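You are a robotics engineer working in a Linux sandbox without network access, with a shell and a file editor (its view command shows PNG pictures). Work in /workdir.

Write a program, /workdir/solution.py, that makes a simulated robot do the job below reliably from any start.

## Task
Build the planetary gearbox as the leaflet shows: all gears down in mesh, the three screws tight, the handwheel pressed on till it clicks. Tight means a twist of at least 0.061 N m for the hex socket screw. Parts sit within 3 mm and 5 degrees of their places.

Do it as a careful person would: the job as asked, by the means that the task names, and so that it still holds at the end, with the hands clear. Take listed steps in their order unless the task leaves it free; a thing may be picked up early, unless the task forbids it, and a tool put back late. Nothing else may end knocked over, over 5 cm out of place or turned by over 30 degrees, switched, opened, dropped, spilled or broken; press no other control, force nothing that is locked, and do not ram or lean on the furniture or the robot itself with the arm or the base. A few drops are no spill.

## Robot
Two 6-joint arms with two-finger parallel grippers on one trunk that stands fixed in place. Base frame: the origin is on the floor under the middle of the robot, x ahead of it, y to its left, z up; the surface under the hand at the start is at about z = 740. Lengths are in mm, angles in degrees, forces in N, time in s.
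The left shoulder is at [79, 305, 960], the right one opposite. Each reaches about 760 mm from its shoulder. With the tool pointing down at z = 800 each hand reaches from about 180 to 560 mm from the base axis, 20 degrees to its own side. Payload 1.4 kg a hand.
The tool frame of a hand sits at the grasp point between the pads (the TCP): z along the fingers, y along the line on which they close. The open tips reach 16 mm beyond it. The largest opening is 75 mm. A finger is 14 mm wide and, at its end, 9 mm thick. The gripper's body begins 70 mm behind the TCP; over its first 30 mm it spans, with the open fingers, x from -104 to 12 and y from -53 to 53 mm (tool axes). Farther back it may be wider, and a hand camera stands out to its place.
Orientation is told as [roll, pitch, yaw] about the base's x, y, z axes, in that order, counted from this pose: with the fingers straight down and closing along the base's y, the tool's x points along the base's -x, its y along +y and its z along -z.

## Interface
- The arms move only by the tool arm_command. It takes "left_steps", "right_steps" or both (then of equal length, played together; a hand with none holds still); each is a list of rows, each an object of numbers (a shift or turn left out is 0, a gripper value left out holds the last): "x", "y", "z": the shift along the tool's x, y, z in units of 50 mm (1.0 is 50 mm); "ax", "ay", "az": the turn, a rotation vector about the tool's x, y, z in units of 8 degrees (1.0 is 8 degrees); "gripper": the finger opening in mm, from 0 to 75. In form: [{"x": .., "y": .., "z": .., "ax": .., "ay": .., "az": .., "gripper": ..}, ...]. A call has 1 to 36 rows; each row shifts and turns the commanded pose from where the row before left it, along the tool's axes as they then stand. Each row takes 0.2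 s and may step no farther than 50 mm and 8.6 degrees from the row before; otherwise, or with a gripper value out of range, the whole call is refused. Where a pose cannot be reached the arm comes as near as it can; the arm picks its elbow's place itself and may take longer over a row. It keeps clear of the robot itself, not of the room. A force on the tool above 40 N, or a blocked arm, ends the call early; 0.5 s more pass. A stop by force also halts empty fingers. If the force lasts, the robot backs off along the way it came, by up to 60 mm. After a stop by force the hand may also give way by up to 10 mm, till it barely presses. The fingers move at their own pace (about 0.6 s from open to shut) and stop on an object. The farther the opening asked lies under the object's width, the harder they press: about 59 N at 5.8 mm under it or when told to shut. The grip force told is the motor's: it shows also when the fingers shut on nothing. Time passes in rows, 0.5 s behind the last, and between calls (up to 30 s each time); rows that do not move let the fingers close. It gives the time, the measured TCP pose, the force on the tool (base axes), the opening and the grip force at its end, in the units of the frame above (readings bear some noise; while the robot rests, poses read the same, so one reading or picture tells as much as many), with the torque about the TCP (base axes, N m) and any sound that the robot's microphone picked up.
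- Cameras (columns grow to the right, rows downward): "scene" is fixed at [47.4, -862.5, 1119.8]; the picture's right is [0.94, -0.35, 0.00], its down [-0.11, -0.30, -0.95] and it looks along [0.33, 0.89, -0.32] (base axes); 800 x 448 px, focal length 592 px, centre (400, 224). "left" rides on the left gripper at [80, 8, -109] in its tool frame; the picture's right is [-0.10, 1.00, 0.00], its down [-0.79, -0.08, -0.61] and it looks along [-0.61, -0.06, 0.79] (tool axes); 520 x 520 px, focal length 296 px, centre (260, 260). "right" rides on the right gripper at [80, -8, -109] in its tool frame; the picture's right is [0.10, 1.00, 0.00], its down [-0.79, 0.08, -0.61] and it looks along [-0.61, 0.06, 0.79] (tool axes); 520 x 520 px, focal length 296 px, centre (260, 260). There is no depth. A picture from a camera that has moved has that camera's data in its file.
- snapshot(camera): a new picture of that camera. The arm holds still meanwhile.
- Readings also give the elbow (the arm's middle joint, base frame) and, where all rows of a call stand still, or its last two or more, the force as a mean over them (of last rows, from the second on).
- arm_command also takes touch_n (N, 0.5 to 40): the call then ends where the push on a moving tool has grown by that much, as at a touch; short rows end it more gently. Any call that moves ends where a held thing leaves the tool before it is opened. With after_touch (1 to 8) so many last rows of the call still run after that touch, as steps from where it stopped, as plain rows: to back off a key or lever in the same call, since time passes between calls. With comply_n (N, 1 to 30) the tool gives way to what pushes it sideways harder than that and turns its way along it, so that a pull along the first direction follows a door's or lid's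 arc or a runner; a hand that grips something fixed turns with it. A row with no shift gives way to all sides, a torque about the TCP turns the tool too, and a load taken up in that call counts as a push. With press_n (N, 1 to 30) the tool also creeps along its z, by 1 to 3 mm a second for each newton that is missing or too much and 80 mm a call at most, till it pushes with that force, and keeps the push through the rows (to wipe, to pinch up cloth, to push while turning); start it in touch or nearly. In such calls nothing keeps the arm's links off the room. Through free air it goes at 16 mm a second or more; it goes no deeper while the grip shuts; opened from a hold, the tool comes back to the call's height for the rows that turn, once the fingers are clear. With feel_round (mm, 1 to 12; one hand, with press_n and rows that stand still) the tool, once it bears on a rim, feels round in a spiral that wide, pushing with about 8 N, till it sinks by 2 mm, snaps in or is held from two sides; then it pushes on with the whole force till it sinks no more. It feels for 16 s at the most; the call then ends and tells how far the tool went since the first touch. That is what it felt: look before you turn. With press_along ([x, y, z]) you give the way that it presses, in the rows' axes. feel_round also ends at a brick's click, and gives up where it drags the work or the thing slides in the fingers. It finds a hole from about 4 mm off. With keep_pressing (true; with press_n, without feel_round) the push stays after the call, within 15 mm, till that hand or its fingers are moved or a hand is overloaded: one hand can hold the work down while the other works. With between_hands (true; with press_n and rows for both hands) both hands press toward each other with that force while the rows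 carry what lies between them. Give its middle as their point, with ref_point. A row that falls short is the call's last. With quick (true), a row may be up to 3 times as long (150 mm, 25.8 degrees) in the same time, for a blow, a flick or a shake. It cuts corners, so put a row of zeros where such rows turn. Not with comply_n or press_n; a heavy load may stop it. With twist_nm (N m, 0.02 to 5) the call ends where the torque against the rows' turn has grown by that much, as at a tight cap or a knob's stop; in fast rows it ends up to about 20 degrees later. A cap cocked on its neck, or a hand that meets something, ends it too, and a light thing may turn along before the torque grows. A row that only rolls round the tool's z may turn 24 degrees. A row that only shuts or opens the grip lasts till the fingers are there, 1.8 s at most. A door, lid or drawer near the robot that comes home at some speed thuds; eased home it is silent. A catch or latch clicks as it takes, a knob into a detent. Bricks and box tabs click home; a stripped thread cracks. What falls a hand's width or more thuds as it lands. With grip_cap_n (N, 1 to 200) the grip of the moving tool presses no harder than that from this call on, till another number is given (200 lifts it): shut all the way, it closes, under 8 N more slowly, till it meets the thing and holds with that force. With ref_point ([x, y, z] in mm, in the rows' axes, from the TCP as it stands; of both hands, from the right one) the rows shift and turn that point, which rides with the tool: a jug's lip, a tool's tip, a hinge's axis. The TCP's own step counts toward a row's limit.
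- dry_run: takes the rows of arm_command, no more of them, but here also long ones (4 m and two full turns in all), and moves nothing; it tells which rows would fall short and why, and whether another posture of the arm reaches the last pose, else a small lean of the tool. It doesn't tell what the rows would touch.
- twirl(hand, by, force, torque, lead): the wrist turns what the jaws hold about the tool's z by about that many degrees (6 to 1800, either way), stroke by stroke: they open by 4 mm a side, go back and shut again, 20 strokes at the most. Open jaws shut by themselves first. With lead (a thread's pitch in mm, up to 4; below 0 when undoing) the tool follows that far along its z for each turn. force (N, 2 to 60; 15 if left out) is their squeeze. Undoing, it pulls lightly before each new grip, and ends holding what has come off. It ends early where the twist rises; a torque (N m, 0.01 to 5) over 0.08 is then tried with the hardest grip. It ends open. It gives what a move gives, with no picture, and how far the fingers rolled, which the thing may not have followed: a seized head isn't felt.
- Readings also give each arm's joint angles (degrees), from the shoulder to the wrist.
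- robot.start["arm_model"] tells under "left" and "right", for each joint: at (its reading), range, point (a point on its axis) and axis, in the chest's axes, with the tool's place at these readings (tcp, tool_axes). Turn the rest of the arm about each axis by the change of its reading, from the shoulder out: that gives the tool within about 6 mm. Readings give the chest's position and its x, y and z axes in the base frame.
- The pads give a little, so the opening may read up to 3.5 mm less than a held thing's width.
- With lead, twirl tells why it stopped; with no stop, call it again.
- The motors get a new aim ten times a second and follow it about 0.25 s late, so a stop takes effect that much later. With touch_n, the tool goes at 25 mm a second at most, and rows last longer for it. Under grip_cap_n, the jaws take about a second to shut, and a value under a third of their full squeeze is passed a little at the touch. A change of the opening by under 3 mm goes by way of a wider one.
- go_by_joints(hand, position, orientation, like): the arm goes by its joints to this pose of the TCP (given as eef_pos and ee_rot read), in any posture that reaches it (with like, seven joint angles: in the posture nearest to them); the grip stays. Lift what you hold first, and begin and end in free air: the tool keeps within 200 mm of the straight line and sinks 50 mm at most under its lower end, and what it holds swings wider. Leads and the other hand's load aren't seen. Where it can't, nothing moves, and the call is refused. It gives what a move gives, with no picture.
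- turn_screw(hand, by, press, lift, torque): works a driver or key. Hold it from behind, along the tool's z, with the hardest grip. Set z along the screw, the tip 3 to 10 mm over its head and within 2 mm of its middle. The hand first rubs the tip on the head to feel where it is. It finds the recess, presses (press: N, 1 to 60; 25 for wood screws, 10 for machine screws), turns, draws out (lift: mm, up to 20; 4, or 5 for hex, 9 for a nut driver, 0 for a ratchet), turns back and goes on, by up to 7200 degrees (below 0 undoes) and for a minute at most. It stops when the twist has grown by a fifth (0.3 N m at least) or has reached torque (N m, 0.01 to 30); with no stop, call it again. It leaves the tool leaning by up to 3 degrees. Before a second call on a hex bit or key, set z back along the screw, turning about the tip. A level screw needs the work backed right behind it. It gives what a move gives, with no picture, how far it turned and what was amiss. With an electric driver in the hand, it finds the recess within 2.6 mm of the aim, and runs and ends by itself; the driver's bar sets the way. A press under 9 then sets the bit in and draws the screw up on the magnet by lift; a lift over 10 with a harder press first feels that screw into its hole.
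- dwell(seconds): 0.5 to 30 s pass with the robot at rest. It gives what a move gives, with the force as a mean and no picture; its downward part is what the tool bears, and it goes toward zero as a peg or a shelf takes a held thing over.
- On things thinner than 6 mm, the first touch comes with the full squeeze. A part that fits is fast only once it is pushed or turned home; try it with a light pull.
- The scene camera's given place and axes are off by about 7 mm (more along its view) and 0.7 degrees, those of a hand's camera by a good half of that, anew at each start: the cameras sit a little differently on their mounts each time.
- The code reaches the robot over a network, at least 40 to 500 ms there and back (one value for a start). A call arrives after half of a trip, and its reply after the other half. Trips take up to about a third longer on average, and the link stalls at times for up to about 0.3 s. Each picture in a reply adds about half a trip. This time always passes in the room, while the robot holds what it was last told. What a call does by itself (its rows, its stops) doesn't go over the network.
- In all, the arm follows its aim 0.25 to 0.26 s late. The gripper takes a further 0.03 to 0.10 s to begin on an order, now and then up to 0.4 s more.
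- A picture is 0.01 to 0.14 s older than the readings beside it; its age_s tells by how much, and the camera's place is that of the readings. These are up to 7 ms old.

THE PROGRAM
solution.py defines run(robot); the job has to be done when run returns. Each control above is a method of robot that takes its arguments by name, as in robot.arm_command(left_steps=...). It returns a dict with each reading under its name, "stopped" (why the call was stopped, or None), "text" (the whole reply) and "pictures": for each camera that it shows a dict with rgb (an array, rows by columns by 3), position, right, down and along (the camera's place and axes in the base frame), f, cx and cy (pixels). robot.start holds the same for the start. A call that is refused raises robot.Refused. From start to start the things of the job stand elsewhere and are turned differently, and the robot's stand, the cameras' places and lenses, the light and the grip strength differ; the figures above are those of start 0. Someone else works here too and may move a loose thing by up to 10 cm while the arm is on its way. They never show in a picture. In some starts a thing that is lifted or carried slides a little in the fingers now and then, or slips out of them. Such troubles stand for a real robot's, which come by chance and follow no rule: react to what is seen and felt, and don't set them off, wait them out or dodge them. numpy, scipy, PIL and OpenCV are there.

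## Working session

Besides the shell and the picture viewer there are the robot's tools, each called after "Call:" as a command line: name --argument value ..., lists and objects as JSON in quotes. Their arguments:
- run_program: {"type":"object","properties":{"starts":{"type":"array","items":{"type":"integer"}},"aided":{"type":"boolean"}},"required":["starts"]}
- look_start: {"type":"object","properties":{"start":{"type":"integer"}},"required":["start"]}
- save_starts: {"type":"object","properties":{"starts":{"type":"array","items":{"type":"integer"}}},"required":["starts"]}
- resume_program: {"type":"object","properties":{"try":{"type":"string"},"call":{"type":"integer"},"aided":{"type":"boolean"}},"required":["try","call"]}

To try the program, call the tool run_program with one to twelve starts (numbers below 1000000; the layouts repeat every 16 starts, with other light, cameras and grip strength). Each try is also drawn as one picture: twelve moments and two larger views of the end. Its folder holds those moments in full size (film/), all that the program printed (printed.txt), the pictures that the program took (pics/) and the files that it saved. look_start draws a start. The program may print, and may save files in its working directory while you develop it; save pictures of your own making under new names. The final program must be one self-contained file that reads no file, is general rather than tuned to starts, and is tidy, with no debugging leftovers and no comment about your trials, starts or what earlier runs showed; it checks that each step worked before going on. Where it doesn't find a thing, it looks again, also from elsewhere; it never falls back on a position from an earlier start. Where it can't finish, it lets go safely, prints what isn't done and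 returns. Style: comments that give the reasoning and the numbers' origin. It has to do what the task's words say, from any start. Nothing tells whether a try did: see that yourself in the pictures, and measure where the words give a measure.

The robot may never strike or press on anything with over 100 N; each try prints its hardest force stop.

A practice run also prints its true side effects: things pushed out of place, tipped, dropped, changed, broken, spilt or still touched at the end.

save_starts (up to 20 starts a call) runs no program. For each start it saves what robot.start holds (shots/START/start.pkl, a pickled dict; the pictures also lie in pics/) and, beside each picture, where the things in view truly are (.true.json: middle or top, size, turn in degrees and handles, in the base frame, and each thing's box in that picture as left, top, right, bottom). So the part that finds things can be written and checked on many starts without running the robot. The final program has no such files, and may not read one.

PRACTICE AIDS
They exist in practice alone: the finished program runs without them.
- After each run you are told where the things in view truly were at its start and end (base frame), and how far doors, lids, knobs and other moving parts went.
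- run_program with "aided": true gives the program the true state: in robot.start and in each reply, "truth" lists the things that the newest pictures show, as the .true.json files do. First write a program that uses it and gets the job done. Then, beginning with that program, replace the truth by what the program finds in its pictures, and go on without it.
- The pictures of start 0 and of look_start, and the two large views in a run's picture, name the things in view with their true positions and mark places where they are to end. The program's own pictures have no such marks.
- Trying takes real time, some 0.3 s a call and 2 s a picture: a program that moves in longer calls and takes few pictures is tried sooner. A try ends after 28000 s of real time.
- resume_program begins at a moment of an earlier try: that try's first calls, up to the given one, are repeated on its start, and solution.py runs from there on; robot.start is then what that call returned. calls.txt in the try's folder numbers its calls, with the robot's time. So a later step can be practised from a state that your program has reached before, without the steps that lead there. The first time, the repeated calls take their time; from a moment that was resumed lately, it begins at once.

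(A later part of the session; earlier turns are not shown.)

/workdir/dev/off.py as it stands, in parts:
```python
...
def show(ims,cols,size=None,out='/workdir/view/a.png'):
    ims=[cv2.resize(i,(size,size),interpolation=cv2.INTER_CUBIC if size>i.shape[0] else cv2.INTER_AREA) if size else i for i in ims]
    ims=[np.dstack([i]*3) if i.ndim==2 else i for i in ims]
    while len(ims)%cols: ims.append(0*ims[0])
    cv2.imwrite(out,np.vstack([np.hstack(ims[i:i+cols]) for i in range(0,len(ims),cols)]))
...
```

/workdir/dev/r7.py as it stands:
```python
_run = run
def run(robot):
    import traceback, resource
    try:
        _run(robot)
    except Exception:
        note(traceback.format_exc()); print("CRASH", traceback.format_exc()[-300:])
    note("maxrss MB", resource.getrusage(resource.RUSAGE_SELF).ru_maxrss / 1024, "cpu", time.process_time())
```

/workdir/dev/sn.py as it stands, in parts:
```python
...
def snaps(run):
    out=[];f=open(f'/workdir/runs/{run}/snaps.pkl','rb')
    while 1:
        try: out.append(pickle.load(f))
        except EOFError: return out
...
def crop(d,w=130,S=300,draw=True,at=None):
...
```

```bash
cd /workdir/dev; timeout 400 python3 mock.py 2>&1 | grep -E "^-----|trouble|Error|Trace|^\[" | head -30; cd ..; rm -rf src_036; cp -r src src_036; cp solution.py dev/solution_036.py
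```

```text
----- ring gear 0
[ 0.  0. 10.]
----- ring gear 782
trouble the ring gear has tilted in the fingers
----- keeper 0
[ 0.   0.  26.5]
----- screw 0
[-15.   -25.98  28.5 ]
----- screw 801
trouble the screw did not go down
----- lying screw 0
[-15.    25.98  28.5 ]
```

Call:
run_program --starts '[210,211,213,214,215,216,217,218,219,220,221,223]'

```text
start 210: the program ran to its end; ended at 1842 s after 961 calls; force stops 0; side effects: none; picture: runs/036_start210/film.png
truly, at the start (base frame, mm): gearbox base middle [445.0, -137.0, 754.0], turned -90.0 degrees; ball bearing middle [492.0, -281.0, 755.0], turned -89.0 degrees; planet gear middle [486.0, 143.0, 747.0], turned 76.0 degrees; ball bearing middle [534.0, -263.0, 755.0], turned -90.0 degrees; planet gear middle [537.0, 231.0, 747.0], turned 169.0 degrees; ball bearing middle [519.0, -346.0, 755.0], turned -84.0 degrees; planet gear middle [512.0, 58.0, 747.0], turned -173.0 degrees; sun gear middle [340.0, -68.0, 759.0], turned 164.0 degrees; ring gear middle [390.0, 73.0, 747.0], turned -90.0 degrees; three-armed keeper middle [586.0, -40.0, 744.0], turned 161.0 degrees; hex socket screw middle [666.0, -362.0, 747.0], turned -141.0 degrees; hex socket screw middle [424.0, -409.0, 747.0], turned 122.0 degrees; handwheel middle [405.0, -303.0, 748.0], turned -158.0 degrees; tee handle hex key middle [520.0, -391.0, 813.0], turned 0.0 degrees; model plinth middle [471.0, 412.0, 749.0], turned -90.0 degrees; shoulder rib middle [387.0, 659.0, 776.0], turned -90.0 degrees
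truly, at the end (base frame, mm): gearbox base middle [447.0, -136.0, 754.0], turned -91.0 degrees; ball bearing middle [478.0, -136.0, 754.0], turned -72.0 degrees; planet gear middle [433.0, -109.0, 758.0], turned 107.0 degrees; planet gear middle [478.0, -135.0, 758.0], turned 108.0 degrees; planet gear middle [433.0, -161.0, 758.0], turned 50.0 degrees; sun gear middle [447.0, -135.0, 770.0], turned 151.0 degrees; ring gear middle [448.0, -135.0, 757.0], turned -106.0 degrees; three-armed keeper middle [441.0, -145.0, 770.0], turned 149.0 degrees; hex socket screw middle [432.0, -161.0, 772.0], turned -139.0 degrees; hex socket screw middle [477.0, -136.0, 772.0], turned -135.0 degrees; hex socket screw middle [433.0, -109.0, 772.0], turned -68.0 degrees; handwheel middle [447.0, -135.0, 787.0], turned -161.0 degrees; tee handle hex key middle [520.0, -391.0, 813.0], turned 0.0 degrees; model plinth middle [471.0, 412.0, 749.0], turned -90.0 degrees
The gearbox is built.

start 211: the program ran to its end; ended at 1883 s after 948 calls; force stops 0; side effects: none; picture: runs/036_start211/film.png
truly, at the start (base frame, mm): gearbox base middle [382.0, 57.0, 754.0], turned -88.0 degrees; ball bearing middle [445.0, -86.0, 755.0], turned -94.0 degrees; planet gear middle [355.0, 392.0, 747.0], turned 59.0 degrees; ball bearing middle [485.0, -90.0, 761.0], turned -90.0 degrees; planet gear middle [544.0, 347.0, 747.0], turned -126.0 degrees; ball bearing middle [485.0, -136.0, 761.0], turned -90.0 degrees; sun gear middle [487.0, 59.0, 759.0], turned 108.0 degrees; ring gear middle [340.0, 233.0, 747.0], turned -82.0 degrees; three-armed keeper middle [537.0, 163.0, 744.0], turned -27.0 degrees; hex socket screw middle [288.0, 8.0, 747.0], turned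 -36.0 degrees; hex socket screw middle [550.0, 1.0, 747.0], turned -120.0 degrees; hex socket screw middle [451.0, 165.0, 747.0], turned -92.0 degrees; handwheel middle [327.0, -63.0, 748.0], turned 49.0 degrees; tee handle hex key middle [470.0, -191.0, 813.0], turned 0.0 degrees; planetary gearbox leaflet middle [737.0, 130.0, 873.0], turned -84.0 degrees; model plinth middle [421.0, 612.0, 749.0], turned -90.0 degrees
truly, at the end (base frame, mm): gearbox base middle [383.0, 58.0, 754.0], turned -89.0 degrees; planet gear middle [368.0, 31.0, 758.0], turned -50.0 degrees; planet gear middle [368.0, 83.0, 758.0], turned 170.0 degrees; planet gear middle [413.0, 59.0, 758.0], turned 33.0 degrees; sun gear middle [383.0, 58.0, 770.0], turned -179.0 degrees; ring gear middle [383.0, 58.0, 757.0], turned -149.0 degrees; three-armed keeper middle [395.0, 58.0, 770.0], turned -89.0 degrees; hex socket screw middle [413.0, 58.0, 772.0], turned -42.0 degrees; hex socket screw middle [367.0, 83.0, 772.0], turned -96.0 degrees; hex socket screw middle [369.0, 31.0, 772.0], turned -134.0 degrees; handwheel middle [383.0, 58.0, 787.0], turned 41.0 degrees; tee handle hex key middle [470.0, -191.0, 813.0], turned 0.0 degrees; model plinth middle [421.0, 612.0, 749.0], turned -90.0 degrees
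The gearbox is built.

start 213: the program ran to its end; ended at 1633 s after 935 calls; force stops 0; side effects: none; picture: runs/036_start213/film.png
truly, at the start (base frame, mm): gearbox base middle [308.0, -25.0, 754.0], turned -88.0 degrees; ball bearing middle [411.0, -146.0, 755.0], turned -98.0 degrees; planet gear middle [453.0, 345.0, 747.0], turned 84.0 degrees; ball bearing middle [390.0, -193.0, 755.0], turned -89.0 degrees; planet gear middle [410.0, 268.0, 747.0], turned 50.0 degrees; ball bearing middle [438.0, -222.0, 759.0], turned -85.0 degrees; planet gear middle [464.0, 69.0, 747.0], turned -100.0 degrees; sun gear middle [287.0, -231.0, 759.0], turned -109.0 degrees; ring gear middle [300.0, 152.0, 747.0], turned -96.0 degrees; three-armed keeper middle [469.0, -33.0, 744.0], turned -28.0 degrees; hex socket screw middle [467.0, -134.0, 747.0], turned -132.0 degrees; hex socket screw middle [404.0, 55.0, 747.0], turned 38.0 degrees; handwheel middle [511.0, -239.0, 748.0], turned 46.0 degrees; tee handle hex key middle [420.0, -291.0, 813.0], turned 0.0 degrees
truly, at the end (base frame, mm): gearbox base middle [306.0, -25.0, 754.0], turned -90.0 degrees; planet gear middle [335.0, -26.0, 758.0], turned 68.0 degrees; planet gear middle [290.0, -52.0, 758.0], turned -31.0 degrees; planet gear middle [291.0, 0.0, 758.0], turned -130.0 degrees; sun gear middle [305.0, -25.0, 770.0], turned -91.0 degrees; ring gear middle [305.0, -26.0, 757.0], turned -106.0 degrees; three-armed keeper middle [300.0, -15.0, 770.0], turned 30.0 degrees; hex socket screw middle [336.0, -25.0, 772.0], turned 1.0 degrees; handwheel middle [305.0, -25.0, 787.0], turned 46.0 degrees; tee handle hex key middle [420.0, -291.0, 813.0], turned 0.0 degrees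; model plinth middle [371.0, 512.0, 749.0], turned -90.0 degrees
A step failed: stopped in row 9 (right hand): the held thing left the tool; the commanded pose is now the measured one.
The gearbox is built.

start 214: the program ran to its end; ended at 3220 s after 2267 calls; force stops 1, the hardest at 40 N; side effects: none; picture: runs/036_start214/film.png
truly, at the start (base frame, mm): gearbox base middle [269.0, -142.0, 754.0], turned 117.0 degrees; ball bearing middle [418.0, -203.0, 755.0], turned -91.0 degrees; planet gear middle [376.0, 229.0, 747.0], turned -86.0 degrees; ball bearing middle [396.0, -297.0, 755.0], turned -99.0 degrees; planet gear middle [402.0, -102.0, 747.0], turned 127.0 degrees; ball bearing middle [406.0, -245.0, 755.0], turned -98.0 degrees; planet gear middle [536.0, 209.0, 747.0], turned -173.0 degrees; sun gear middle [532.0, -136.0, 759.0], turned -129.0 degrees; ring gear middle [289.0, 75.0, 747.0], turned -83.0 degrees; three-armed keeper middle [481.0, 13.0, 744.0], turned -36.0 degrees; hex socket screw middle [538.0, -246.0, 747.0], turned 174.0 degrees; hex socket screw middle [388.0, 4.0, 747.0], turned -91.0 degrees; hex socket screw middle [426.0, 24.0, 743.0], turned -173.0 degrees; handwheel middle [328.0, -379.0, 748.0], turned 88.0 degrees; tee handle hex key middle [420.0, -341.0, 813.0], turned 0.0 degrees; model plinth middle [371.0, 462.0, 749.0], turned -90.0 degrees
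truly, at the end (base frame, mm): gearbox base middle [240.0, -146.0, 754.0], turned 123.0 degrees; planet gear middle [267.0, -160.0, 758.0], turned -116.0 degrees; planet gear middle [215.0, -162.0, 758.0], turned 142.0 degrees; planet gear middle [239.0, -116.0, 758.0], turned 122.0 degrees; sun gear middle [240.0, -146.0, 770.0], turned -176.0 degrees; ring gear middle [241.0, -145.0, 757.0], turned -102.0 degrees; three-armed keeper middle [230.0, -152.0, 770.0], turned 123.0 degrees; hex socket screw middle [215.0, -163.0, 772.0], turned 48.0 degrees; hex socket screw middle [267.0, -160.0, 772.0], turned -119.0 degrees; handwheel middle [240.0, -146.0, 787.0], turned -131.0 degrees; tee handle hex key middle [420.0, -341.0, 813.0], turned 0.0 degrees; model plinth middle [371.0, 462.0, 749.0], turned -90.0 degrees; shoulder rib middle [287.0, 709.0, 776.0], turned -90.0 degrees; belly rib middle [399.0, 711.0, 785.0], turned -90.0 degrees; hind leg piece middle [455.0, 717.0, 790.0], turned -90.0 degrees; plywood dinosaur leaflet middle [645.0, 590.0, 873.0], turned -90.0 degrees
A step failed: the lying screw is not where it was.
A step failed: stopped in row 1 (right hand): the force on the tool passed its limit at 40 N (the readings are from after the stop); the commanded pose is now the measured one.
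The gearbox is built.

start 215: the program ran to its end; ended at 1978 s after 935 calls; force stops 0; side effects: none; picture: runs/036_start215/film.png
truly, at the start (base frame, mm): gearbox base middle [352.0, 19.0, 754.0], turned 93.0 degrees; ball bearing middle [444.0, -111.0, 755.0], turned -97.0 degrees; planet gear middle [364.0, 316.0, 747.0], turned 92.0 degrees; ball bearing middle [485.0, -140.0, 761.0], turned -90.0 degrees; planet gear middle [477.0, 331.0, 747.0], turned -131.0 degrees; ball bearing middle [467.0, -197.0, 755.0], turned -112.0 degrees; planet gear middle [534.0, 25.0, 747.0], turned 49.0 degrees; sun gear middle [338.0, -89.0, 759.0], turned 148.0 degrees; ring gear middle [382.0, 194.0, 747.0], turned -103.0 degrees; three-armed keeper middle [526.0, 148.0, 744.0], turned 6.0 degrees; hex socket screw middle [486.0, 281.0, 747.0], turned -6.0 degrees; hex socket screw middle [477.0, 14.0, 747.0], turned 158.0 degrees; hex socket screw middle [558.0, -78.0, 747.0], turned -164.0 degrees; handwheel middle [387.0, -266.0, 748.0], turned 44.0 degrees; tee handle hex key middle [470.0, -241.0, 813.0], turned 0.0 degrees; planetary gearbox leaflet middle [721.0, 165.0, 873.0], turned -86.0 degrees
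truly, at the end (base frame, mm): gearbox base middle [348.0, 17.0, 754.0], turned 90.0 degrees; planet gear middle [362.0, 43.0, 758.0], turned 112.0 degrees; planet gear middle [362.0, -9.0, 758.0], turned 169.0 degrees; planet gear middle [318.0, 17.0, 758.0], turned -89.0 degrees; sun gear middle [348.0, 17.0, 770.0], turned -151.0 degrees; ring gear middle [347.0, 17.0, 757.0], turned -112.0 degrees; three-armed keeper middle [354.0, 7.0, 770.0], turned -150.0 degrees; hex socket screw middle [363.0, -9.0, 772.0], turned -154.0 degrees; hex socket screw middle [318.0, 17.0, 772.0], turned -29.0 degrees; model plinth middle [421.0, 562.0, 749.0], turned -90.0 degrees
The gearbox is built.

start 216: the program ran to its end; ended at 2651 s after 1915 calls; force stops 0; side effects: none; picture: runs/036_start216/film.png
truly, at the start (base frame, mm): gearbox base middle [245.0, -238.0, 754.0], turned -95.0 degrees; ball bearing middle [370.0, -251.0, 758.0], turned -85.0 degrees; planet gear middle [308.0, 164.0, 747.0], turned -65.0 degrees; ball bearing middle [346.0, -318.0, 755.0], turned -78.0 degrees; planet gear middle [272.0, 252.0, 747.0], turned 10.0 degrees; ball bearing middle [385.0, -336.0, 761.0], turned -90.0 degrees; planet gear middle [475.0, 100.0, 747.0], turned 141.0 degrees; sun gear middle [433.0, -317.0, 759.0], turned -42.0 degrees; ring gear middle [256.0, 20.0, 747.0], turned -77.0 degrees; three-armed keeper middle [443.0, -18.0, 744.0], turned -24.0 degrees; hex socket screw middle [467.0, -214.0, 747.0], turned 50.0 degrees; hex socket screw middle [311.0, -81.0, 747.0], turned -19.0 degrees; hex socket screw middle [450.0, -166.0, 747.0], turned -168.0 degrees; handwheel middle [202.0, -366.0, 748.0], turned -29.0 degrees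; tee handle hex key middle [370.0, -391.0, 813.0], turned 0.0 degrees; planetary gearbox leaflet middle [626.0, -64.0, 873.0], turned -91.0 degrees
truly, at the end (base frame, mm): gearbox base middle [236.0, -216.0, 754.0], turned -97.0 degrees; planet gear middle [225.0, -188.0, 758.0], turned -76.0 degrees; planet gear middle [266.0, -220.0, 758.0], turned -56.0 degrees; planet gear middle [219.0, -239.0, 758.0], turned 66.0 degrees; sun gear middle [236.0, -216.0, 770.0], turned -40.0 degrees; ring gear middle [237.0, -216.0, 757.0], turned -82.0 degrees; three-armed keeper middle [232.0, -205.0, 770.0], turned 23.0 degrees; hex socket screw middle [218.0, -240.0, 772.0], turned -50.0 degrees; hex socket screw middle [266.0, -220.0, 772.0], turned -64.0 degrees; hex socket screw middle [225.0, -188.0, 772.0], turned -125.0 degrees; handwheel middle [236.0, -216.0, 787.0], turned -6.0 degrees; tee handle hex key middle [370.0, -391.0, 813.0], turned 0.0 degrees; model plinth middle [321.0, 412.0, 749.0], turned -90.0 degrees; shoulder rib middle [237.0, 659.0, 776.0], turned -90.0 degrees; belly rib middle [349.0, 661.0, 785.0], turned -90.0 degrees; hind leg piece middle [405.0, 667.0, 790.0], turned -90.0 degrees
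A step failed: the screw is not in the fingers.
The gearbox is built.

start 217: the program ran to its end; ended at 2209 s after 1121 calls; force stops 1, the hardest at 41 N; side effects: none; picture: runs/036_start217/film.png
truly, at the start (base frame, mm): gearbox base middle [436.0, -134.0, 754.0], turned 178.0 degrees; ball bearing middle [535.0, -244.0, 761.0], turned -90.0 degrees; planet gear middle [561.0, 264.0, 747.0], turned -13.0 degrees; ball bearing middle [516.0, -293.0, 755.0], turned -74.0 degrees; planet gear middle [543.0, 133.0, 747.0], turned 17.0 degrees; ball bearing middle [500.0, -336.0, 755.0], turned -103.0 degrees; planet gear middle [434.0, 167.0, 747.0], turned 53.0 degrees; sun gear middle [387.0, -312.0, 759.0], turned 12.0 degrees; ring gear middle [447.0, 21.0, 747.0], turned 83.0 degrees; three-armed keeper middle [604.0, -146.0, 744.0], turned -83.0 degrees; hex socket screw middle [536.0, -5.0, 747.0], turned 78.0 degrees; hex socket screw middle [591.0, 26.0, 747.0], turned -95.0 degrees; hex socket screw middle [422.0, -247.0, 747.0], turned 164.0 degrees; handwheel middle [693.0, -379.0, 748.0], turned 155.0 degrees; tee handle hex key middle [520.0, -391.0, 813.0], turned 0.0 degrees; model plinth middle [471.0, 412.0, 749.0], turned -90.0 degrees
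truly, at the end (base frame, mm): gearbox base middle [438.0, -131.0, 754.0], turned 178.0 degrees; planet gear middle [464.0, -118.0, 758.0], turned -21.0 degrees; planet gear middle [412.0, -115.0, 758.0], turned 19.0 degrees; planet gear middle [436.0, -161.0, 758.0], turned 17.0 degrees; sun gear middle [438.0, -131.0, 770.0], turned 26.0 degrees; ring gear middle [437.0, -132.0, 757.0], turned 35.0 degrees; three-armed keeper middle [437.0, -143.0, 770.0], turned 177.0 degrees; hex socket screw middle [437.0, -161.0, 772.0], turned -87.0 degrees; hex socket screw middle [464.0, -117.0, 772.0], turned -88.0 degrees; hex socket screw middle [412.0, -115.0, 772.0], turned 161.0 degrees; handwheel middle [438.0, -131.0, 787.0], turned 169.0 degrees; tee handle hex key middle [520.0, -394.0, 813.0], turned 17.0 degrees; model plinth middle [471.0, 412.0, 749.0], turned -90.0 degrees
A step failed: the bearing is not where it was.
A step failed: stopped in row 7 (right hand): the force on the tool passed its limit at 41 N (the readings are from after the stop); the commanded pose is now the measured one.
The gearbox is built.

start 218: the program ran to its end; ended at 1585 s after 849 calls; force stops 0; side effects: none; picture: runs/036_start218/film.png
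truly, at the start (base frame, mm): gearbox base middle [345.0, 2.0, 754.0], turned 91.0 degrees; ball bearing middle [485.0, -144.0, 761.0], turned -90.0 degrees; planet gear middle [449.0, 290.0, 747.0], turned 94.0 degrees; ball bearing middle [445.0, -171.0, 755.0], turned -80.0 degrees; planet gear middle [470.0, 52.0, 747.0], turned 11.0 degrees; ball bearing middle [444.0, -246.0, 755.0], turned -79.0 degrees; planet gear middle [482.0, 156.0, 747.0], turned 26.0 degrees; sun gear middle [335.0, -302.0, 759.0], turned 52.0 degrees; ring gear middle [349.0, 157.0, 747.0], turned -95.0 degrees; three-armed keeper middle [352.0, -152.0, 744.0], turned 47.0 degrees; hex socket screw middle [403.0, -305.0, 747.0], turned -129.0 degrees; hex socket screw middle [346.0, -234.0, 747.0], turned -19.0 degrees; handwheel middle [591.0, -221.0, 748.0], turned -27.0 degrees; tee handle hex key middle [470.0, -291.0, 813.0], turned 0.0 degrees
truly, at the end (base frame, mm): gearbox base middle [342.0, 4.0, 754.0], turned 93.0 degrees; planet gear middle [359.0, -21.0, 758.0], turned 50.0 degrees; planet gear middle [312.0, 3.0, 758.0], turned -107.0 degrees; planet gear middle [356.0, 31.0, 758.0], turned 71.0 degrees; sun gear middle [342.0, 5.0, 770.0], turned 156.0 degrees; ring gear middle [342.0, 4.0, 757.0], turned -95.0 degrees; three-armed keeper middle [348.0, 15.0, 770.0], turned -27.0 degrees; hex socket screw middle [312.0, 3.0, 772.0], turned 21.0 degrees; hex socket screw middle [356.0, 31.0, 772.0], turned 123.0 degrees; handwheel middle [342.0, 5.0, 787.0], turned 77.0 degrees; tee handle hex key middle [470.0, -291.0, 813.0], turned 0.0 degrees; model plinth middle [421.0, 512.0, 749.0], turned -90.0 degrees; belly rib middle [449.0, 761.0, 785.0], turned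 -90.0 degrees
The gearbox is built.

start 219: the program ran to its end; ended at 1781 s after 1027 calls; force stops 0; side effects: none; picture: runs/036_start219/film.png
truly, at the start (base frame, mm): gearbox base middle [411.0, 16.0, 754.0], turned -90.0 degrees; ball bearing middle [495.0, -143.0, 755.0], turned -91.0 degrees; planet gear middle [384.0, 309.0, 747.0], turned 170.0 degrees; ball bearing middle [538.0, -111.0, 755.0], turned -93.0 degrees; planet gear middle [492.0, 357.0, 747.0], turned 61.0 degrees; ball bearing middle [505.0, -198.0, 755.0], turned -63.0 degrees; planet gear middle [555.0, 213.0, 747.0], turned -65.0 degrees; sun gear middle [433.0, -115.0, 759.0], turned 61.0 degrees; ring gear middle [403.0, 170.0, 747.0], turned 100.0 degrees; three-armed keeper middle [597.0, 78.0, 744.0], turned -87.0 degrees; hex socket screw middle [345.0, -221.0, 747.0], turned 154.0 degrees; hex socket screw middle [593.0, -216.0, 747.0], turned 32.0 degrees; hex socket screw middle [505.0, 108.0, 747.0], turned 48.0 degrees; handwheel middle [608.0, -85.0, 748.0], turned -18.0 degrees; tee handle hex key middle [520.0, -241.0, 813.0], turned 0.0 degrees
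truly, at the end (base frame, mm): gearbox base middle [407.0, 13.0, 754.0], turned -90.0 degrees; planet gear middle [437.0, 13.0, 758.0], turned 170.0 degrees; planet gear middle [392.0, 39.0, 758.0], turned -8.0 degrees; planet gear middle [392.0, -13.0, 758.0], turned 51.0 degrees; sun gear middle [407.0, 13.0, 770.0], turned 87.0 degrees; ring gear middle [407.0, 12.0, 757.0], turned 90.0 degrees; three-armed keeper middle [419.0, 14.0, 770.0], turned -91.0 degrees; hex socket screw middle [392.0, 39.0, 772.0], turned 126.0 degrees; hex socket screw middle [437.0, 13.0, 772.0], turned -149.0 degrees; hex socket screw middle [392.0, -13.0, 772.0], turned -36.0 degrees; handwheel middle [407.0, 13.0, 787.0], turned 18.0 degrees; model plinth middle [471.0, 562.0, 749.0], turned -90.0 degrees
A step failed: the planet is not where it was.
The gearbox is built.

start 220: the program ran to its end; ended at 1821 s after 1014 calls; force stops 0; side effects: none; picture: runs/036_start220/film.png
truly, at the start (base frame, mm): gearbox base middle [431.0, 49.0, 754.0], turned -88.0 degrees; ball bearing middle [521.0, -92.0, 759.0], turned -86.0 degrees; planet gear middle [580.0, 238.0, 747.0], turned -21.0 degrees; ball bearing middle [518.0, -144.0, 755.0], turned -84.0 degrees; planet gear middle [545.0, 327.0, 747.0], turned 138.0 degrees; ball bearing middle [515.0, -197.0, 755.0], turned -90.0 degrees; planet gear middle [593.0, -2.0, 747.0], turned 107.0 degrees; sun gear middle [453.0, 185.0, 759.0], turned 65.0 degrees; ring gear middle [425.0, 328.0, 747.0], turned -155.0 degrees; three-armed keeper middle [567.0, 115.0, 744.0], turned -30.0 degrees; hex socket screw middle [440.0, -148.0, 747.0], turned 146.0 degrees; hex socket screw middle [536.0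, 4.0, 747.0], turned -32.0 degrees; hex socket screw middle [451.0, -186.0, 747.0], turned -147.0 degrees; handwheel middle [359.0, -124.0, 748.0], turned -49.0 degrees; tee handle hex key middle [520.0, -241.0, 813.0], turned 0.0 degrees; model plinth middle [471.0, 562.0, 749.0], turned -90.0 degrees
truly, at the end (base frame, mm): gearbox base middle [433.0, 46.0, 754.0], turned -88.0 degrees; planet gear middle [419.0, 20.0, 758.0], turned 148.0 degrees; planet gear middle [463.0, 47.0, 758.0], turned 69.0 degrees; planet gear middle [417.0, 72.0, 758.0], turned -131.0 degrees; sun gear middle [433.0, 46.0, 770.0], turned 67.0 degrees; ring gear middle [432.0, 46.0, 757.0], turned 113.0 degrees; three-armed keeper middle [427.0, 56.0, 770.0], turned 32.0 degrees; hex socket screw middle [417.0, 72.0, 772.0], turned 160.0 degrees; hex socket screw middle [418.0, 20.0, 772.0], turned -65.0 degrees; hex socket screw middle [463.0, 47.0, 772.0], turned 62.0 degrees; handwheel middle [433.0, 46.0, 787.0], turned 53.0 degrees; tee handle hex key middle [520.0, -241.0, 813.0], turned 0.0 degrees; model plinth middle [471.0, 562.0, 749.0], turned -90.0 degrees
The gearbox is built.

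start 221: the program ran to its end; ended at 2008 s after 1107 calls; force stops 0; side effects: none; picture: runs/036_start221/film.png
truly, at the start (base frame, mm): gearbox base middle [384.0, -102.0, 754.0], turned -85.0 degrees; ball bearing middle [485.0, -194.0, 761.0], turned -90.0 degrees; planet gear middle [331.0, 252.0, 747.0], turned 119.0 degrees; ball bearing middle [464.0, -241.0, 755.0], turned -86.0 degrees; planet gear middle [399.0, 260.0, 747.0], turned -12.0 degrees; ball bearing middle [470.0, -301.0, 755.0], turned -81.0 degrees; planet gear middle [480.0, 190.0, 747.0], turned -170.0 degrees; sun gear middle [390.0, -227.0, 759.0], turned -127.0 degrees; ring gear middle [347.0, 137.0, 747.0], turned 80.0 degrees; three-armed keeper middle [516.0, 41.0, 744.0], turned -31.0 degrees; hex socket screw middle [507.0, -57.0, 747.0], turned -137.0 degrees; hex socket screw middle [508.0, -94.0, 747.0], turned -114.0 degrees; hex socket screw middle [343.0, -9.0, 747.0], turned -2.0 degrees; handwheel middle [302.0, -298.0, 748.0], turned 176.0 degrees; tee handle hex key middle [470.0, -341.0, 813.0], turned 0.0 degrees; model plinth middle [421.0, 462.0, 749.0], turned -90.0 degrees
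truly, at the end (base frame, mm): gearbox base middle [380.0, -103.0, 754.0], turned -86.0 degrees; planet gear middle [363.0, -78.0, 758.0], turned 70.0 degrees; planet gear middle [409.0, -101.0, 758.0], turned -92.0 degrees; planet gear middle [366.0, -130.0, 758.0], turned 108.0 degrees; sun gear middle [379.0, -103.0, 770.0], turned -79.0 degrees; ring gear middle [379.0, -103.0, 757.0], turned 24.0 degrees; three-armed keeper middle [391.0, -102.0, 770.0], turned -87.0 degrees; hex socket screw middle [366.0, -130.0, 772.0], turned 106.0 degrees; hex socket screw middle [410.0, -101.0, 772.0], turned -86.0 degrees; hex socket screw middle [363.0, -78.0, 772.0], turned -41.0 degrees; handwheel middle [379.0, -103.0, 787.0], turned -102.0 degrees; tee handle hex key middle [470.0, -341.0, 813.0], turned 0.0 degrees; model plinth middle [421.0, 462.0, 749.0], turned -90.0 degrees; shoulder rib middle [337.0, 709.0, 776.0], turned -90.0 degrees; belly rib middle [449.0, 711.0, 785.0], turned -90.0 degrees; hind leg piece middle [505.0, 717.0, 790.0], turned -90.0 degrees
A step failed: the planet is not where it was.
A step failed: the keeper did not go down.
The gearbox is built.

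start 223: the program ran to its end; ended at 1768 s after 908 calls; force stops 0; side effects: none; picture: runs/036_start223/film.png
truly, at the start (base frame, mm): gearbox base middle [357.0, 29.0, 754.0], turned -74.0 degrees; ball bearing middle [485.0, -94.0, 761.0], turned -90.0 degrees; planet gear middle [522.0, 312.0, 747.0], turned 133.0 degrees; ball bearing middle [440.0, -100.0, 755.0], turned -90.0 degrees; planet gear middle [487.0, 241.0, 747.0], turned 57.0 degrees; ball bearing middle [462.0, -171.0, 755.0], turned -91.0 degrees; planet gear middle [392.0, 382.0, 747.0], turned 9.0 degrees; sun gear middle [305.0, -275.0, 759.0], turned -106.0 degrees; ring gear middle [346.0, 238.0, 747.0], turned -103.0 degrees; three-armed keeper middle [517.0, 115.0, 744.0], turned -30.0 degrees; hex socket screw middle [485.0, -12.0, 747.0], turned -10.0 degrees; hex socket screw middle [323.0, -126.0, 747.0], turned -128.0 degrees; hex socket screw middle [481.0, 29.0, 747.0], turned 70.0 degrees; handwheel middle [543.0, -86.0, 748.0], turned 135.0 degrees; tee handle hex key middle [470.0, -241.0, 813.0], turned 0.0 degrees; model plinth middle [421.0, 562.0, 749.0], turned -90.0 degrees
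truly, at the end (base frame, mm): gearbox base middle [349.0, 21.0, 754.0], turned -74.0 degrees; planet gear middle [342.0, -8.0, 758.0], turned 62.0 degrees; planet gear middle [328.0, 42.0, 758.0], turned 23.0 degrees; planet gear middle [378.0, 29.0, 758.0], turned 2.0 degrees; sun gear middle [349.0, 21.0, 770.0], turned -69.0 degrees; ring gear middle [349.0, 21.0, 757.0], turned -158.0 degrees; three-armed keeper middle [361.0, 24.0, 770.0], turned -74.0 degrees; hex socket screw middle [327.0, 42.0, 772.0], turned -109.0 degrees; hex socket screw middle [342.0, -8.0, 772.0], turned -167.0 degrees; hex socket screw middle [378.0, 30.0, 772.0], turned -30.0 degrees; handwheel middle [349.0, 21.0, 787.0], turned 132.0 degrees; tee handle hex key middle [470.0, -241.0, 813.0], turned 0.0 degrees; model plinth middle [421.0, 562.0, 749.0], turned -90.0 degrees
The gearbox is built.
```

```bash
cd /workdir; for s in 213 214 216 217 221; do echo "=== $s"; grep -nE "^!!" runs/036_start$s/log.txt | cut -c1-100; done; ls runs/036_start215/film; for s in 217 214; do n=$(grep -n "force on the tool" runs/036_start$s/log.txt | head -1 | cut -d: -f1); echo "--- $s"; sed -n "$((n-16)),$((n+3))p" runs/036_start$s/log.txt | grep -vE "judged|stock (ring|keeper|planet|handw|sun|screw)|^ base" | cut -c1-150; done
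```

```text
=== 213
102:!! trouble stopped in row 9 (right hand): the held thing left the tool; the commanded pose is no
=== 214
349:!! trouble the lying screw is not where it was
729:!! trouble stopped in row 1 (right hand): the force on the tool passed its limit at 40 N (the re
=== 216
406:!! trouble the screw is not in the fingers
=== 217
99:!! trouble the bearing is not where it was
128:!! trouble stopped in row 7 (right hand): the force on the tool passed its limit at 41 N (the re
=== 221
144:!! trouble the planet is not where it was
443:!! trouble the keeper did not go down
00_0s.png
01_52s.png
02_99s.png
03_197s.png
04_311s.png
05_476s.png
06_680s.png
07_934s.png
08_1150s.png
09_1421s.png
10_1667s.png
11_1978s.png
--- 217
stock bearing [479.6 -405.4 752.0] 1.73 0.00
== bearing [479.6 -405.4 752.0] direct right -14 12.09 0.23 14.24 12.41 t 320.60
  cut stopped in row 7 (right hand): the force on the tool passed its limit at 41 N (the readings are from after the stop); the commanded pose is now 
!! trouble stopped in row 7 (right hand): the force on the tool passed its limit at 41 N (the readings are from after the stop); the commanded pose is
 spot [1.5 -4.5 0.9] 1.00
--- 214
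 keeper [0.6 -0.1 26.5] 0.11 0.75 0.53
  regrip [-1.2 -0.5 -0.6] 5.09 89.10 [0.2 -0.7 1.0] t 1536.20
   stroke 105.19 20.95 21.00  0.04 6.90 42.50
   # 132 head
 keeper [0.6 -0.1 26.5] -0.03 0.75 0.54
  regrip [-1.0 0.5 -0.4] 5.28 89.07 [0.4 -0.3 1.3] t 1546.50
   stroke 126.14 20.95 21.00  0.03 7.00 42.60
   # 133 head
 keeper [0.7 -0.1 26.5] -0.03 0.76 0.55
  regrip [0.4 0.1 0.8] 6.44 89.05 [-0.7 -0.1 1.0] t 1557.10
   # 134 head
 keeper [0.6 -0.1 26.5] 0.08 0.76 0.54
  regrip [0.1 0.7 0.1] 5.51 89.13 [-0.9 -0.3 1.2] t 1562.60
  cut stopped in row 1 (right hand): the force on the tool passed its limit at 40 N (the readings are from after the stop); the commanded pose is now 
!! trouble stopped in row 1 (right hand): the force on the tool passed its limit at 40 N (the readings are from after the stop); the commanded pose is
 spot [9.2 -0.6 0.3] 0.75
```

View /workdir/runs/036_start215/film.png

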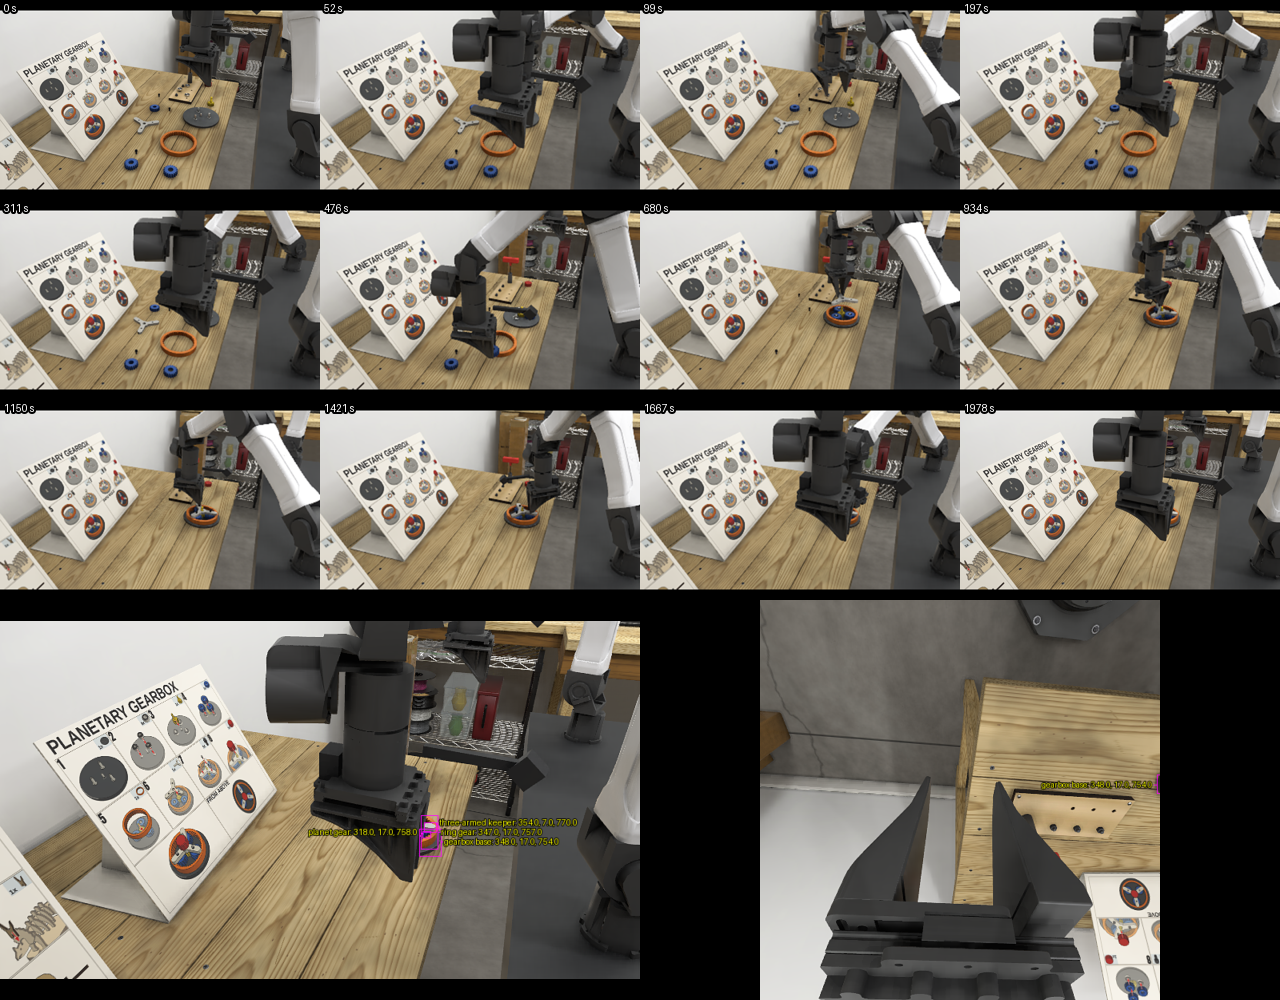

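```bash
cd /workdir/dev; cat > t106.py <<'E'
from sn import *
ims=[]
for r in sorted(glob.glob(f'/workdir/runs/{sys.argv[1]}_*')):
    run=r.split('/')[-1];D=snaps(run);d=D[-1]
    im=crop(d,300,260,draw=False);cv2.putText(im,f"{run[9:]} {d['tag']}",(3,14),0,.5,(0,255,255),1);ims.append(im)
show(ims,6)
E
python3 t106.py 036; cd ..; for r in runs/036_*; do echo -n "${r:14} "; grep -E "  head|heard" $r/log.txt | tr -s ' ' | tr '\n' ';'; echo; done; sed -n '94,175p' runs/036_start217/log.txt | grep -vE "judged|stock (ring|keeper|planet|handw|sun|screw)|^ base" | cut -c1-150 | head -40; cat src/55_grasp.py
```

```text
210  head -0.19; head -0.17; head -0.28; heard snap;
211  head 0.01; head -0.05; head 0.26; heard snap;
213  head -0.08; head 0.00; head -0.07; heard snap;
214  head 0.44; head -0.15; head -0.30; heard snap;
215  head -0.17; head -0.08; head -0.10; heard snap;
216  head 0.12; head -0.15; head 0.11; heard snap;
217  head -0.21; head -0.19; head 0.23; heard snap;
218  head 0.11; head -0.12; head 0.51; heard snap;
219  head -0.00; head -0.03; head -0.14; heard snap;
220  head -0.19; head -0.18; head 0.01; heard snap;
221  head -0.37; head 0.20; head -0.17; heard snap;
223  head -0.09; head -0.07; head -0.25; heard snap;
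   # 12 find
 touch [0.2 0.1 -0.3] [-0.2 -0.5 0.2] [-0.1 -0.5 6.0] 10.46 0
 pegs 29.51 32.22 -0.00 False
 refind bearing [4.7 -4.5 0.0] 0.00 0.18 0.90 False
   # 13 find
!! trouble the bearing is not where it was
 spot [-3.0 3.9 -0.5] 1.00
board [506.7 -413.2 740.0] 0.00 [509.7 -414.5 740.0] -2.17 0.78 [509.7 -416.6 740.0] -1.87 0.86 [510.2 -416.0 740.0] -1.76 0.86
stock bearing [479.6 -405.4 752.0] 1.73 0.00
== bearing [479.6 -405.4 752.0] direct right -14 12.09 0.23 14.24 12.41 t 320.60
  cut stopped in row 7 (right hand): the force on the tool passed its limit at 41 N (the readings are from after the stop); the commanded pose is now 
!! trouble stopped in row 7 (right hand): the force on the tool passed its limit at 41 N (the readings are from after the stop); the commanded pose is
 spot [1.5 -4.5 0.9] 1.00
board [507.9 -421.4 740.0] 15.73 [510.3 -416.0 740.0] 6.73 0.40 [514.8 -415.7 740.0] 6.73 0.43
stock bearing [479.3 -406.0 752.0] 1.68 0.00
== bearing [479.3 -406.0 752.0] direct right -14 7.66 0.17 9.80 7.97 t 433.40
 touch [-0.1 0.4 -0.6] [-0.3 0.2 0.0] [-3.2 1.3 8.3] 10.38 0
 pegs 64.05 64.91 0.40 False
 refind bearing [-0.0 -2.2 0.0] 0.00 0.90 1.00 False
   # 14 find
 at grasp [-2.3 0.9 -0.5]
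 at grasp [-0.1 0.4 0.5]
 shut 20.80 51.10 [0.1 0.2 -0.3]
   # 15 held
 held [-2.6 -0.1 17.8] [1.3 0.2 0.0] 0.00 0.88 0.81 20.80
   # 16 held
 held [-2.3 -0.0 17.9] [-0.3 0.1 -0.0] 0.00 0.84 0.81 20.50
   # 17 held
 held [-2.3 -0.0 17.9] [0.0 0.0 -0.0] 0.00 0.85 0.81 20.50
 @ trial [1.0 0.6 31.0 0.7 -0.1 0.0] [0.4 0.5 0.5 -0.4 0.0 0.0]
 @ in [-0.3 -0.4 24.1 0.0 0.0 0.1] [1.5 0.4 0.8] aside [0.0 0.0 0.0] -0.50 0 0.40
 @ on [0.8 -0.3 9.6 0.1 -0.3 0.5] [2.3 -1.1 7.8]
   # 18 after

# ---------------------------------------------------------------- grasps

class Grip:
    """How a kind of part is held: where on the part, how wide it is there, and how high the fingertips end."""

    def __init__(self, width, tips, gap, at=0.0, ways=(0.0,), straddle=None):
        self.width, self.tips, self.at, self.ways = width, tips, at, ways
        self.opening = straddle or width + 2 * gap      # wide enough for the tips to reach the ground beside it


# at is the distance from the part's middle along its x; ways are the tool's yaws in the part's frame.
GRIPS = {
    BEARING: Grip(22, 0.5, 5),
    SUN: Grip(9.6, 16.5, 7, straddle=42),       # by the shaft: the teeth must stay free
    PLANET: Grip(39, 1.5, 6),                   # the pads close on two teeth each
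    RING: Grip(10.5, 2, 7, 51.7, (90, -90)),    # by its wall; it is wider than the gripper
    KEEPER: Grip(16, 0.7, 6, 23),               # across an arm, with the hub toward the camera
    SCREW: Grip(8.5, 10.3, 7),                  # by the head
    LYING: Grip(8.5, 0.5, 8.5, -1.5, range(0, 360, 30)),    # by the head, so that the shank sticks out
    HANDWHEEL: Grip(33, 1.5, 7),
}
LEANS = (0, 7, -7, 14, -14, 21, -21, 28, 35, 42, 45, 48)
BUILDING_LEAN = 21              # with more, the camera sees too little of a seat
LYING_LEAN = 42                 # with less, the gripper's body is in the way once a lying screw is upright
HOVER = 45.0


def tips_height(kind, lean):
    """How far above a part's underside the fingers end. A steep lean only moves a screw, and takes it deeper."""
    return 4.0 if kind is SCREW and lean > BUILDING_LEAN else GRIPS[kind].tips


def holding(kind, yaw, lean):
    """The tool's pose in a part's frame."""
    grip = GRIPS[kind]
    # A leaning finger ends in a corner 6.5 mm off its middle; it should meet the part 3 mm from its end, or higher.
    height = tips_height(kind, lean) + TIP * np.cos(np.radians(lean)) + 6.5 * abs(np.sin(np.radians(lean)))
    back = min(TIP - 3, (height - grip.tips - 2) / np.cos(np.radians(lean))) * np.sin(np.radians(lean))
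    return Pose(polar(-back, yaw, height) + [grip.at, 0, 0], tool_axes(yaw, lean))


def alike(kind, pose):
    """All the poses in which a part looks the same."""
    return [pose @ Pose([0, 0, 0], rz(angle)) for angle in np.arange(0, 360, kind.period or 10)]


def nearest_alike(kind, pose, yaw):
    return pose @ Pose([0, 0, 0], rz(yaw - pose.yaw + wrap(pose.yaw - yaw, kind.period or 1e-3)))


def within_reach(hand, pose):
    """High poses reach less far, so they are drawn in toward the shoulder."""
    for _ in range(25):
        if leeway(hand.joints(pose)) > 1:
            break
        pose = pose.moved(polar(-8, hand.outward(pose.p)))
    return pose


def vantage(hand, target, swing, ahead, height, lean):
    """A pose from which the camera looks at a target; as near to the wanted one as the arm gets, or None."""
    yaw = hand.outward(target) + swing
    place = target + polar(ahead, yaw, height)
    for _ in range(40):
        pose = Pose(place, tool_axes(yaw, lean))
        if hand.spare(pose) > 5:
            return pose
        if leeway(hand.joints(pose)) > 5:
            place = place + [10, 0, 0]          # too near the robot's stand
        else:
            place = place - polar(10, hand.outward(place))
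            lean = min(lean + 1.5, 25)
            yaw = heading(target - place + polar(110, yaw))
    return None


def cheapest(options, cost_of):
    """The lowest total cost and its option. Options come as (known part of the cost, option)."""
    best = np.inf, None
    for known, option in sorted(options, key=lambda pair: pair[0]):
        if known >= best[0] - 0.05:
            break
        cost = known + cost_of(option)
        if cost < best[0]:
            best = cost, option
    return best


def twist(hand, tool):
    """What it costs to have the wrist turned away from its middle."""
    return 0.4 * (wrap(tool.yaw + 180 - hand.outward(tool.p)) / 90) ** 2


def effort(hand, room, tool, openings, floor):
    """How awkward a tool pose and the way down to it are; infinite where they are not possible."""
    spare = hand.spare(tool, PUSH)
    if spare > 2:
        spare = min(spare, hand.spare(tool.moved(UP * (HOVER + 10))))
    if spare <= 2:
        return np.inf
    clear = room.clearance(tool, openings, floor)
    if clear < -4:              # less than that may be an error of the places, and the soft arm gives way to it
        return np.inf
    # With the elbow nearly straight, the joints stick on the way down.
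    return 3 * ramp(spare, 14, 2) ** 2 + 12 * ramp(clear, 6, -4) ** 2 + ramp(hand.joints(tool)[2], 52, 36)


def best_pick(hand, room, thing, lean, way):
    """The least effort to take a thing with this lean, and the thing's pose that goes with it."""
    hold, grip = holding(thing.kind, way, lean), GRIPS[thing.kind]

    def cost_of(pose):
        tool = pose @ hold
        # A screw's head stands out over the board's edge, so a finger may rest on the board beside it.
        ledge = room.footing(tool, grip.opening) * (thing.kind is SCREW and lean <= BUILDING_LEAN)
        lowest = tool.moved(UP * (ledge - tips_height(thing.kind, lean)))
        cost = effort(hand, room, lowest, (grip.width, grip.opening), pose.p[2] + ledge) + ledge / 6
        if cost < np.inf:
            cost += sum(0.7 * room.hides((tool @ hand.mount).p + UP * rise, pose) for rise in (0, HOVER))
        return cost
    # A lying screw is best taken by its sides, else by its ends; taken aslant, it may jump away.
    aslant = (thing.kind is LYING) * (2 * (way % 180 > 0) + 2 * (way % 90 > 0))
    # The back of the finger inside the ring passes over its teeth, unless a lean lifts it.
    scraping = (thing.kind is RING) * max(7 - lean, 0) / 4
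    return cheapest([(aslant + scraping + twist(hand, pose @ hold), pose) for pose in alike(thing.kind, thing.pose)], cost_of)


def viewpoint(hand, room, thing, tool, opening, higher):
    """A pose near this one, if possible so much higher, from which the camera sees a thing past the key."""
    steps = product(range(-120, 121, 20), (0, 20, 40, 60))
    for swing, rise in sorted(steps, key=lambda step: abs(step[0]) + abs(step[1] - higher)):
        pose = Pose(thing.p + UP * rise, rz(swing)) @ Pose(-thing.p) @ tool
        if not room.hides((pose @ hand.mount).p, thing) and (
                swing == rise == 0 or hand.spare(pose) > 3 and room.clearance(pose, (opening,)) > 12):
            return pose
    return tool


def best_place(hand, room, kind, seats, hold, floor=0.0):
    """The least effort to set a held part on one of these seats, and that seat as the part should lie."""
    openings = GRIPS[kind].width, GRIPS[kind].width + 7
    return cheapest([(twist(hand, pose @ hold), pose) for seat in seats for pose in alike(kind, seat)],
                    lambda pose: effort(hand, room, pose @ hold, openings, floor))


def clear_way(hand, room, goal, opening, load=None):
    """Poses that lead the hand to a goal, as low as the things on the bench allow; load: points in the tool frame."""
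    start = hand.pose
    points = gripper_points(opening)[::3]
    points = points if load is None else np.vstack([points, load])
    ways = []
    for z in range(int(min(start.p[2], goal.p[2])), 975, 15):
        way = [within_reach(hand, Pose([*pose.p[:2], max(z, pose.p[2])], pose.R)) for pose in (start, goal)]
        if min(leeway(hand.joints(pose)) for pose in way) < -2:
            continue
        aims = hand.rows_to(hand.joints(way[0]), hand.joints(way[1]), 20)
        # On its way the tool sags by up to 12 mm and cuts the corners.
        clear = min(room.gaps(hand.true_pose(q).at(points) - UP * 12).min() for q in aims)
        if clear > 12:
            return way
        ways.append((clear, way))
    if not ways or max(clear for clear, _ in ways) < 0:
        raise Trouble("there is no clear way")
    return max(ways, key=lambda way: way[0])[1]
```

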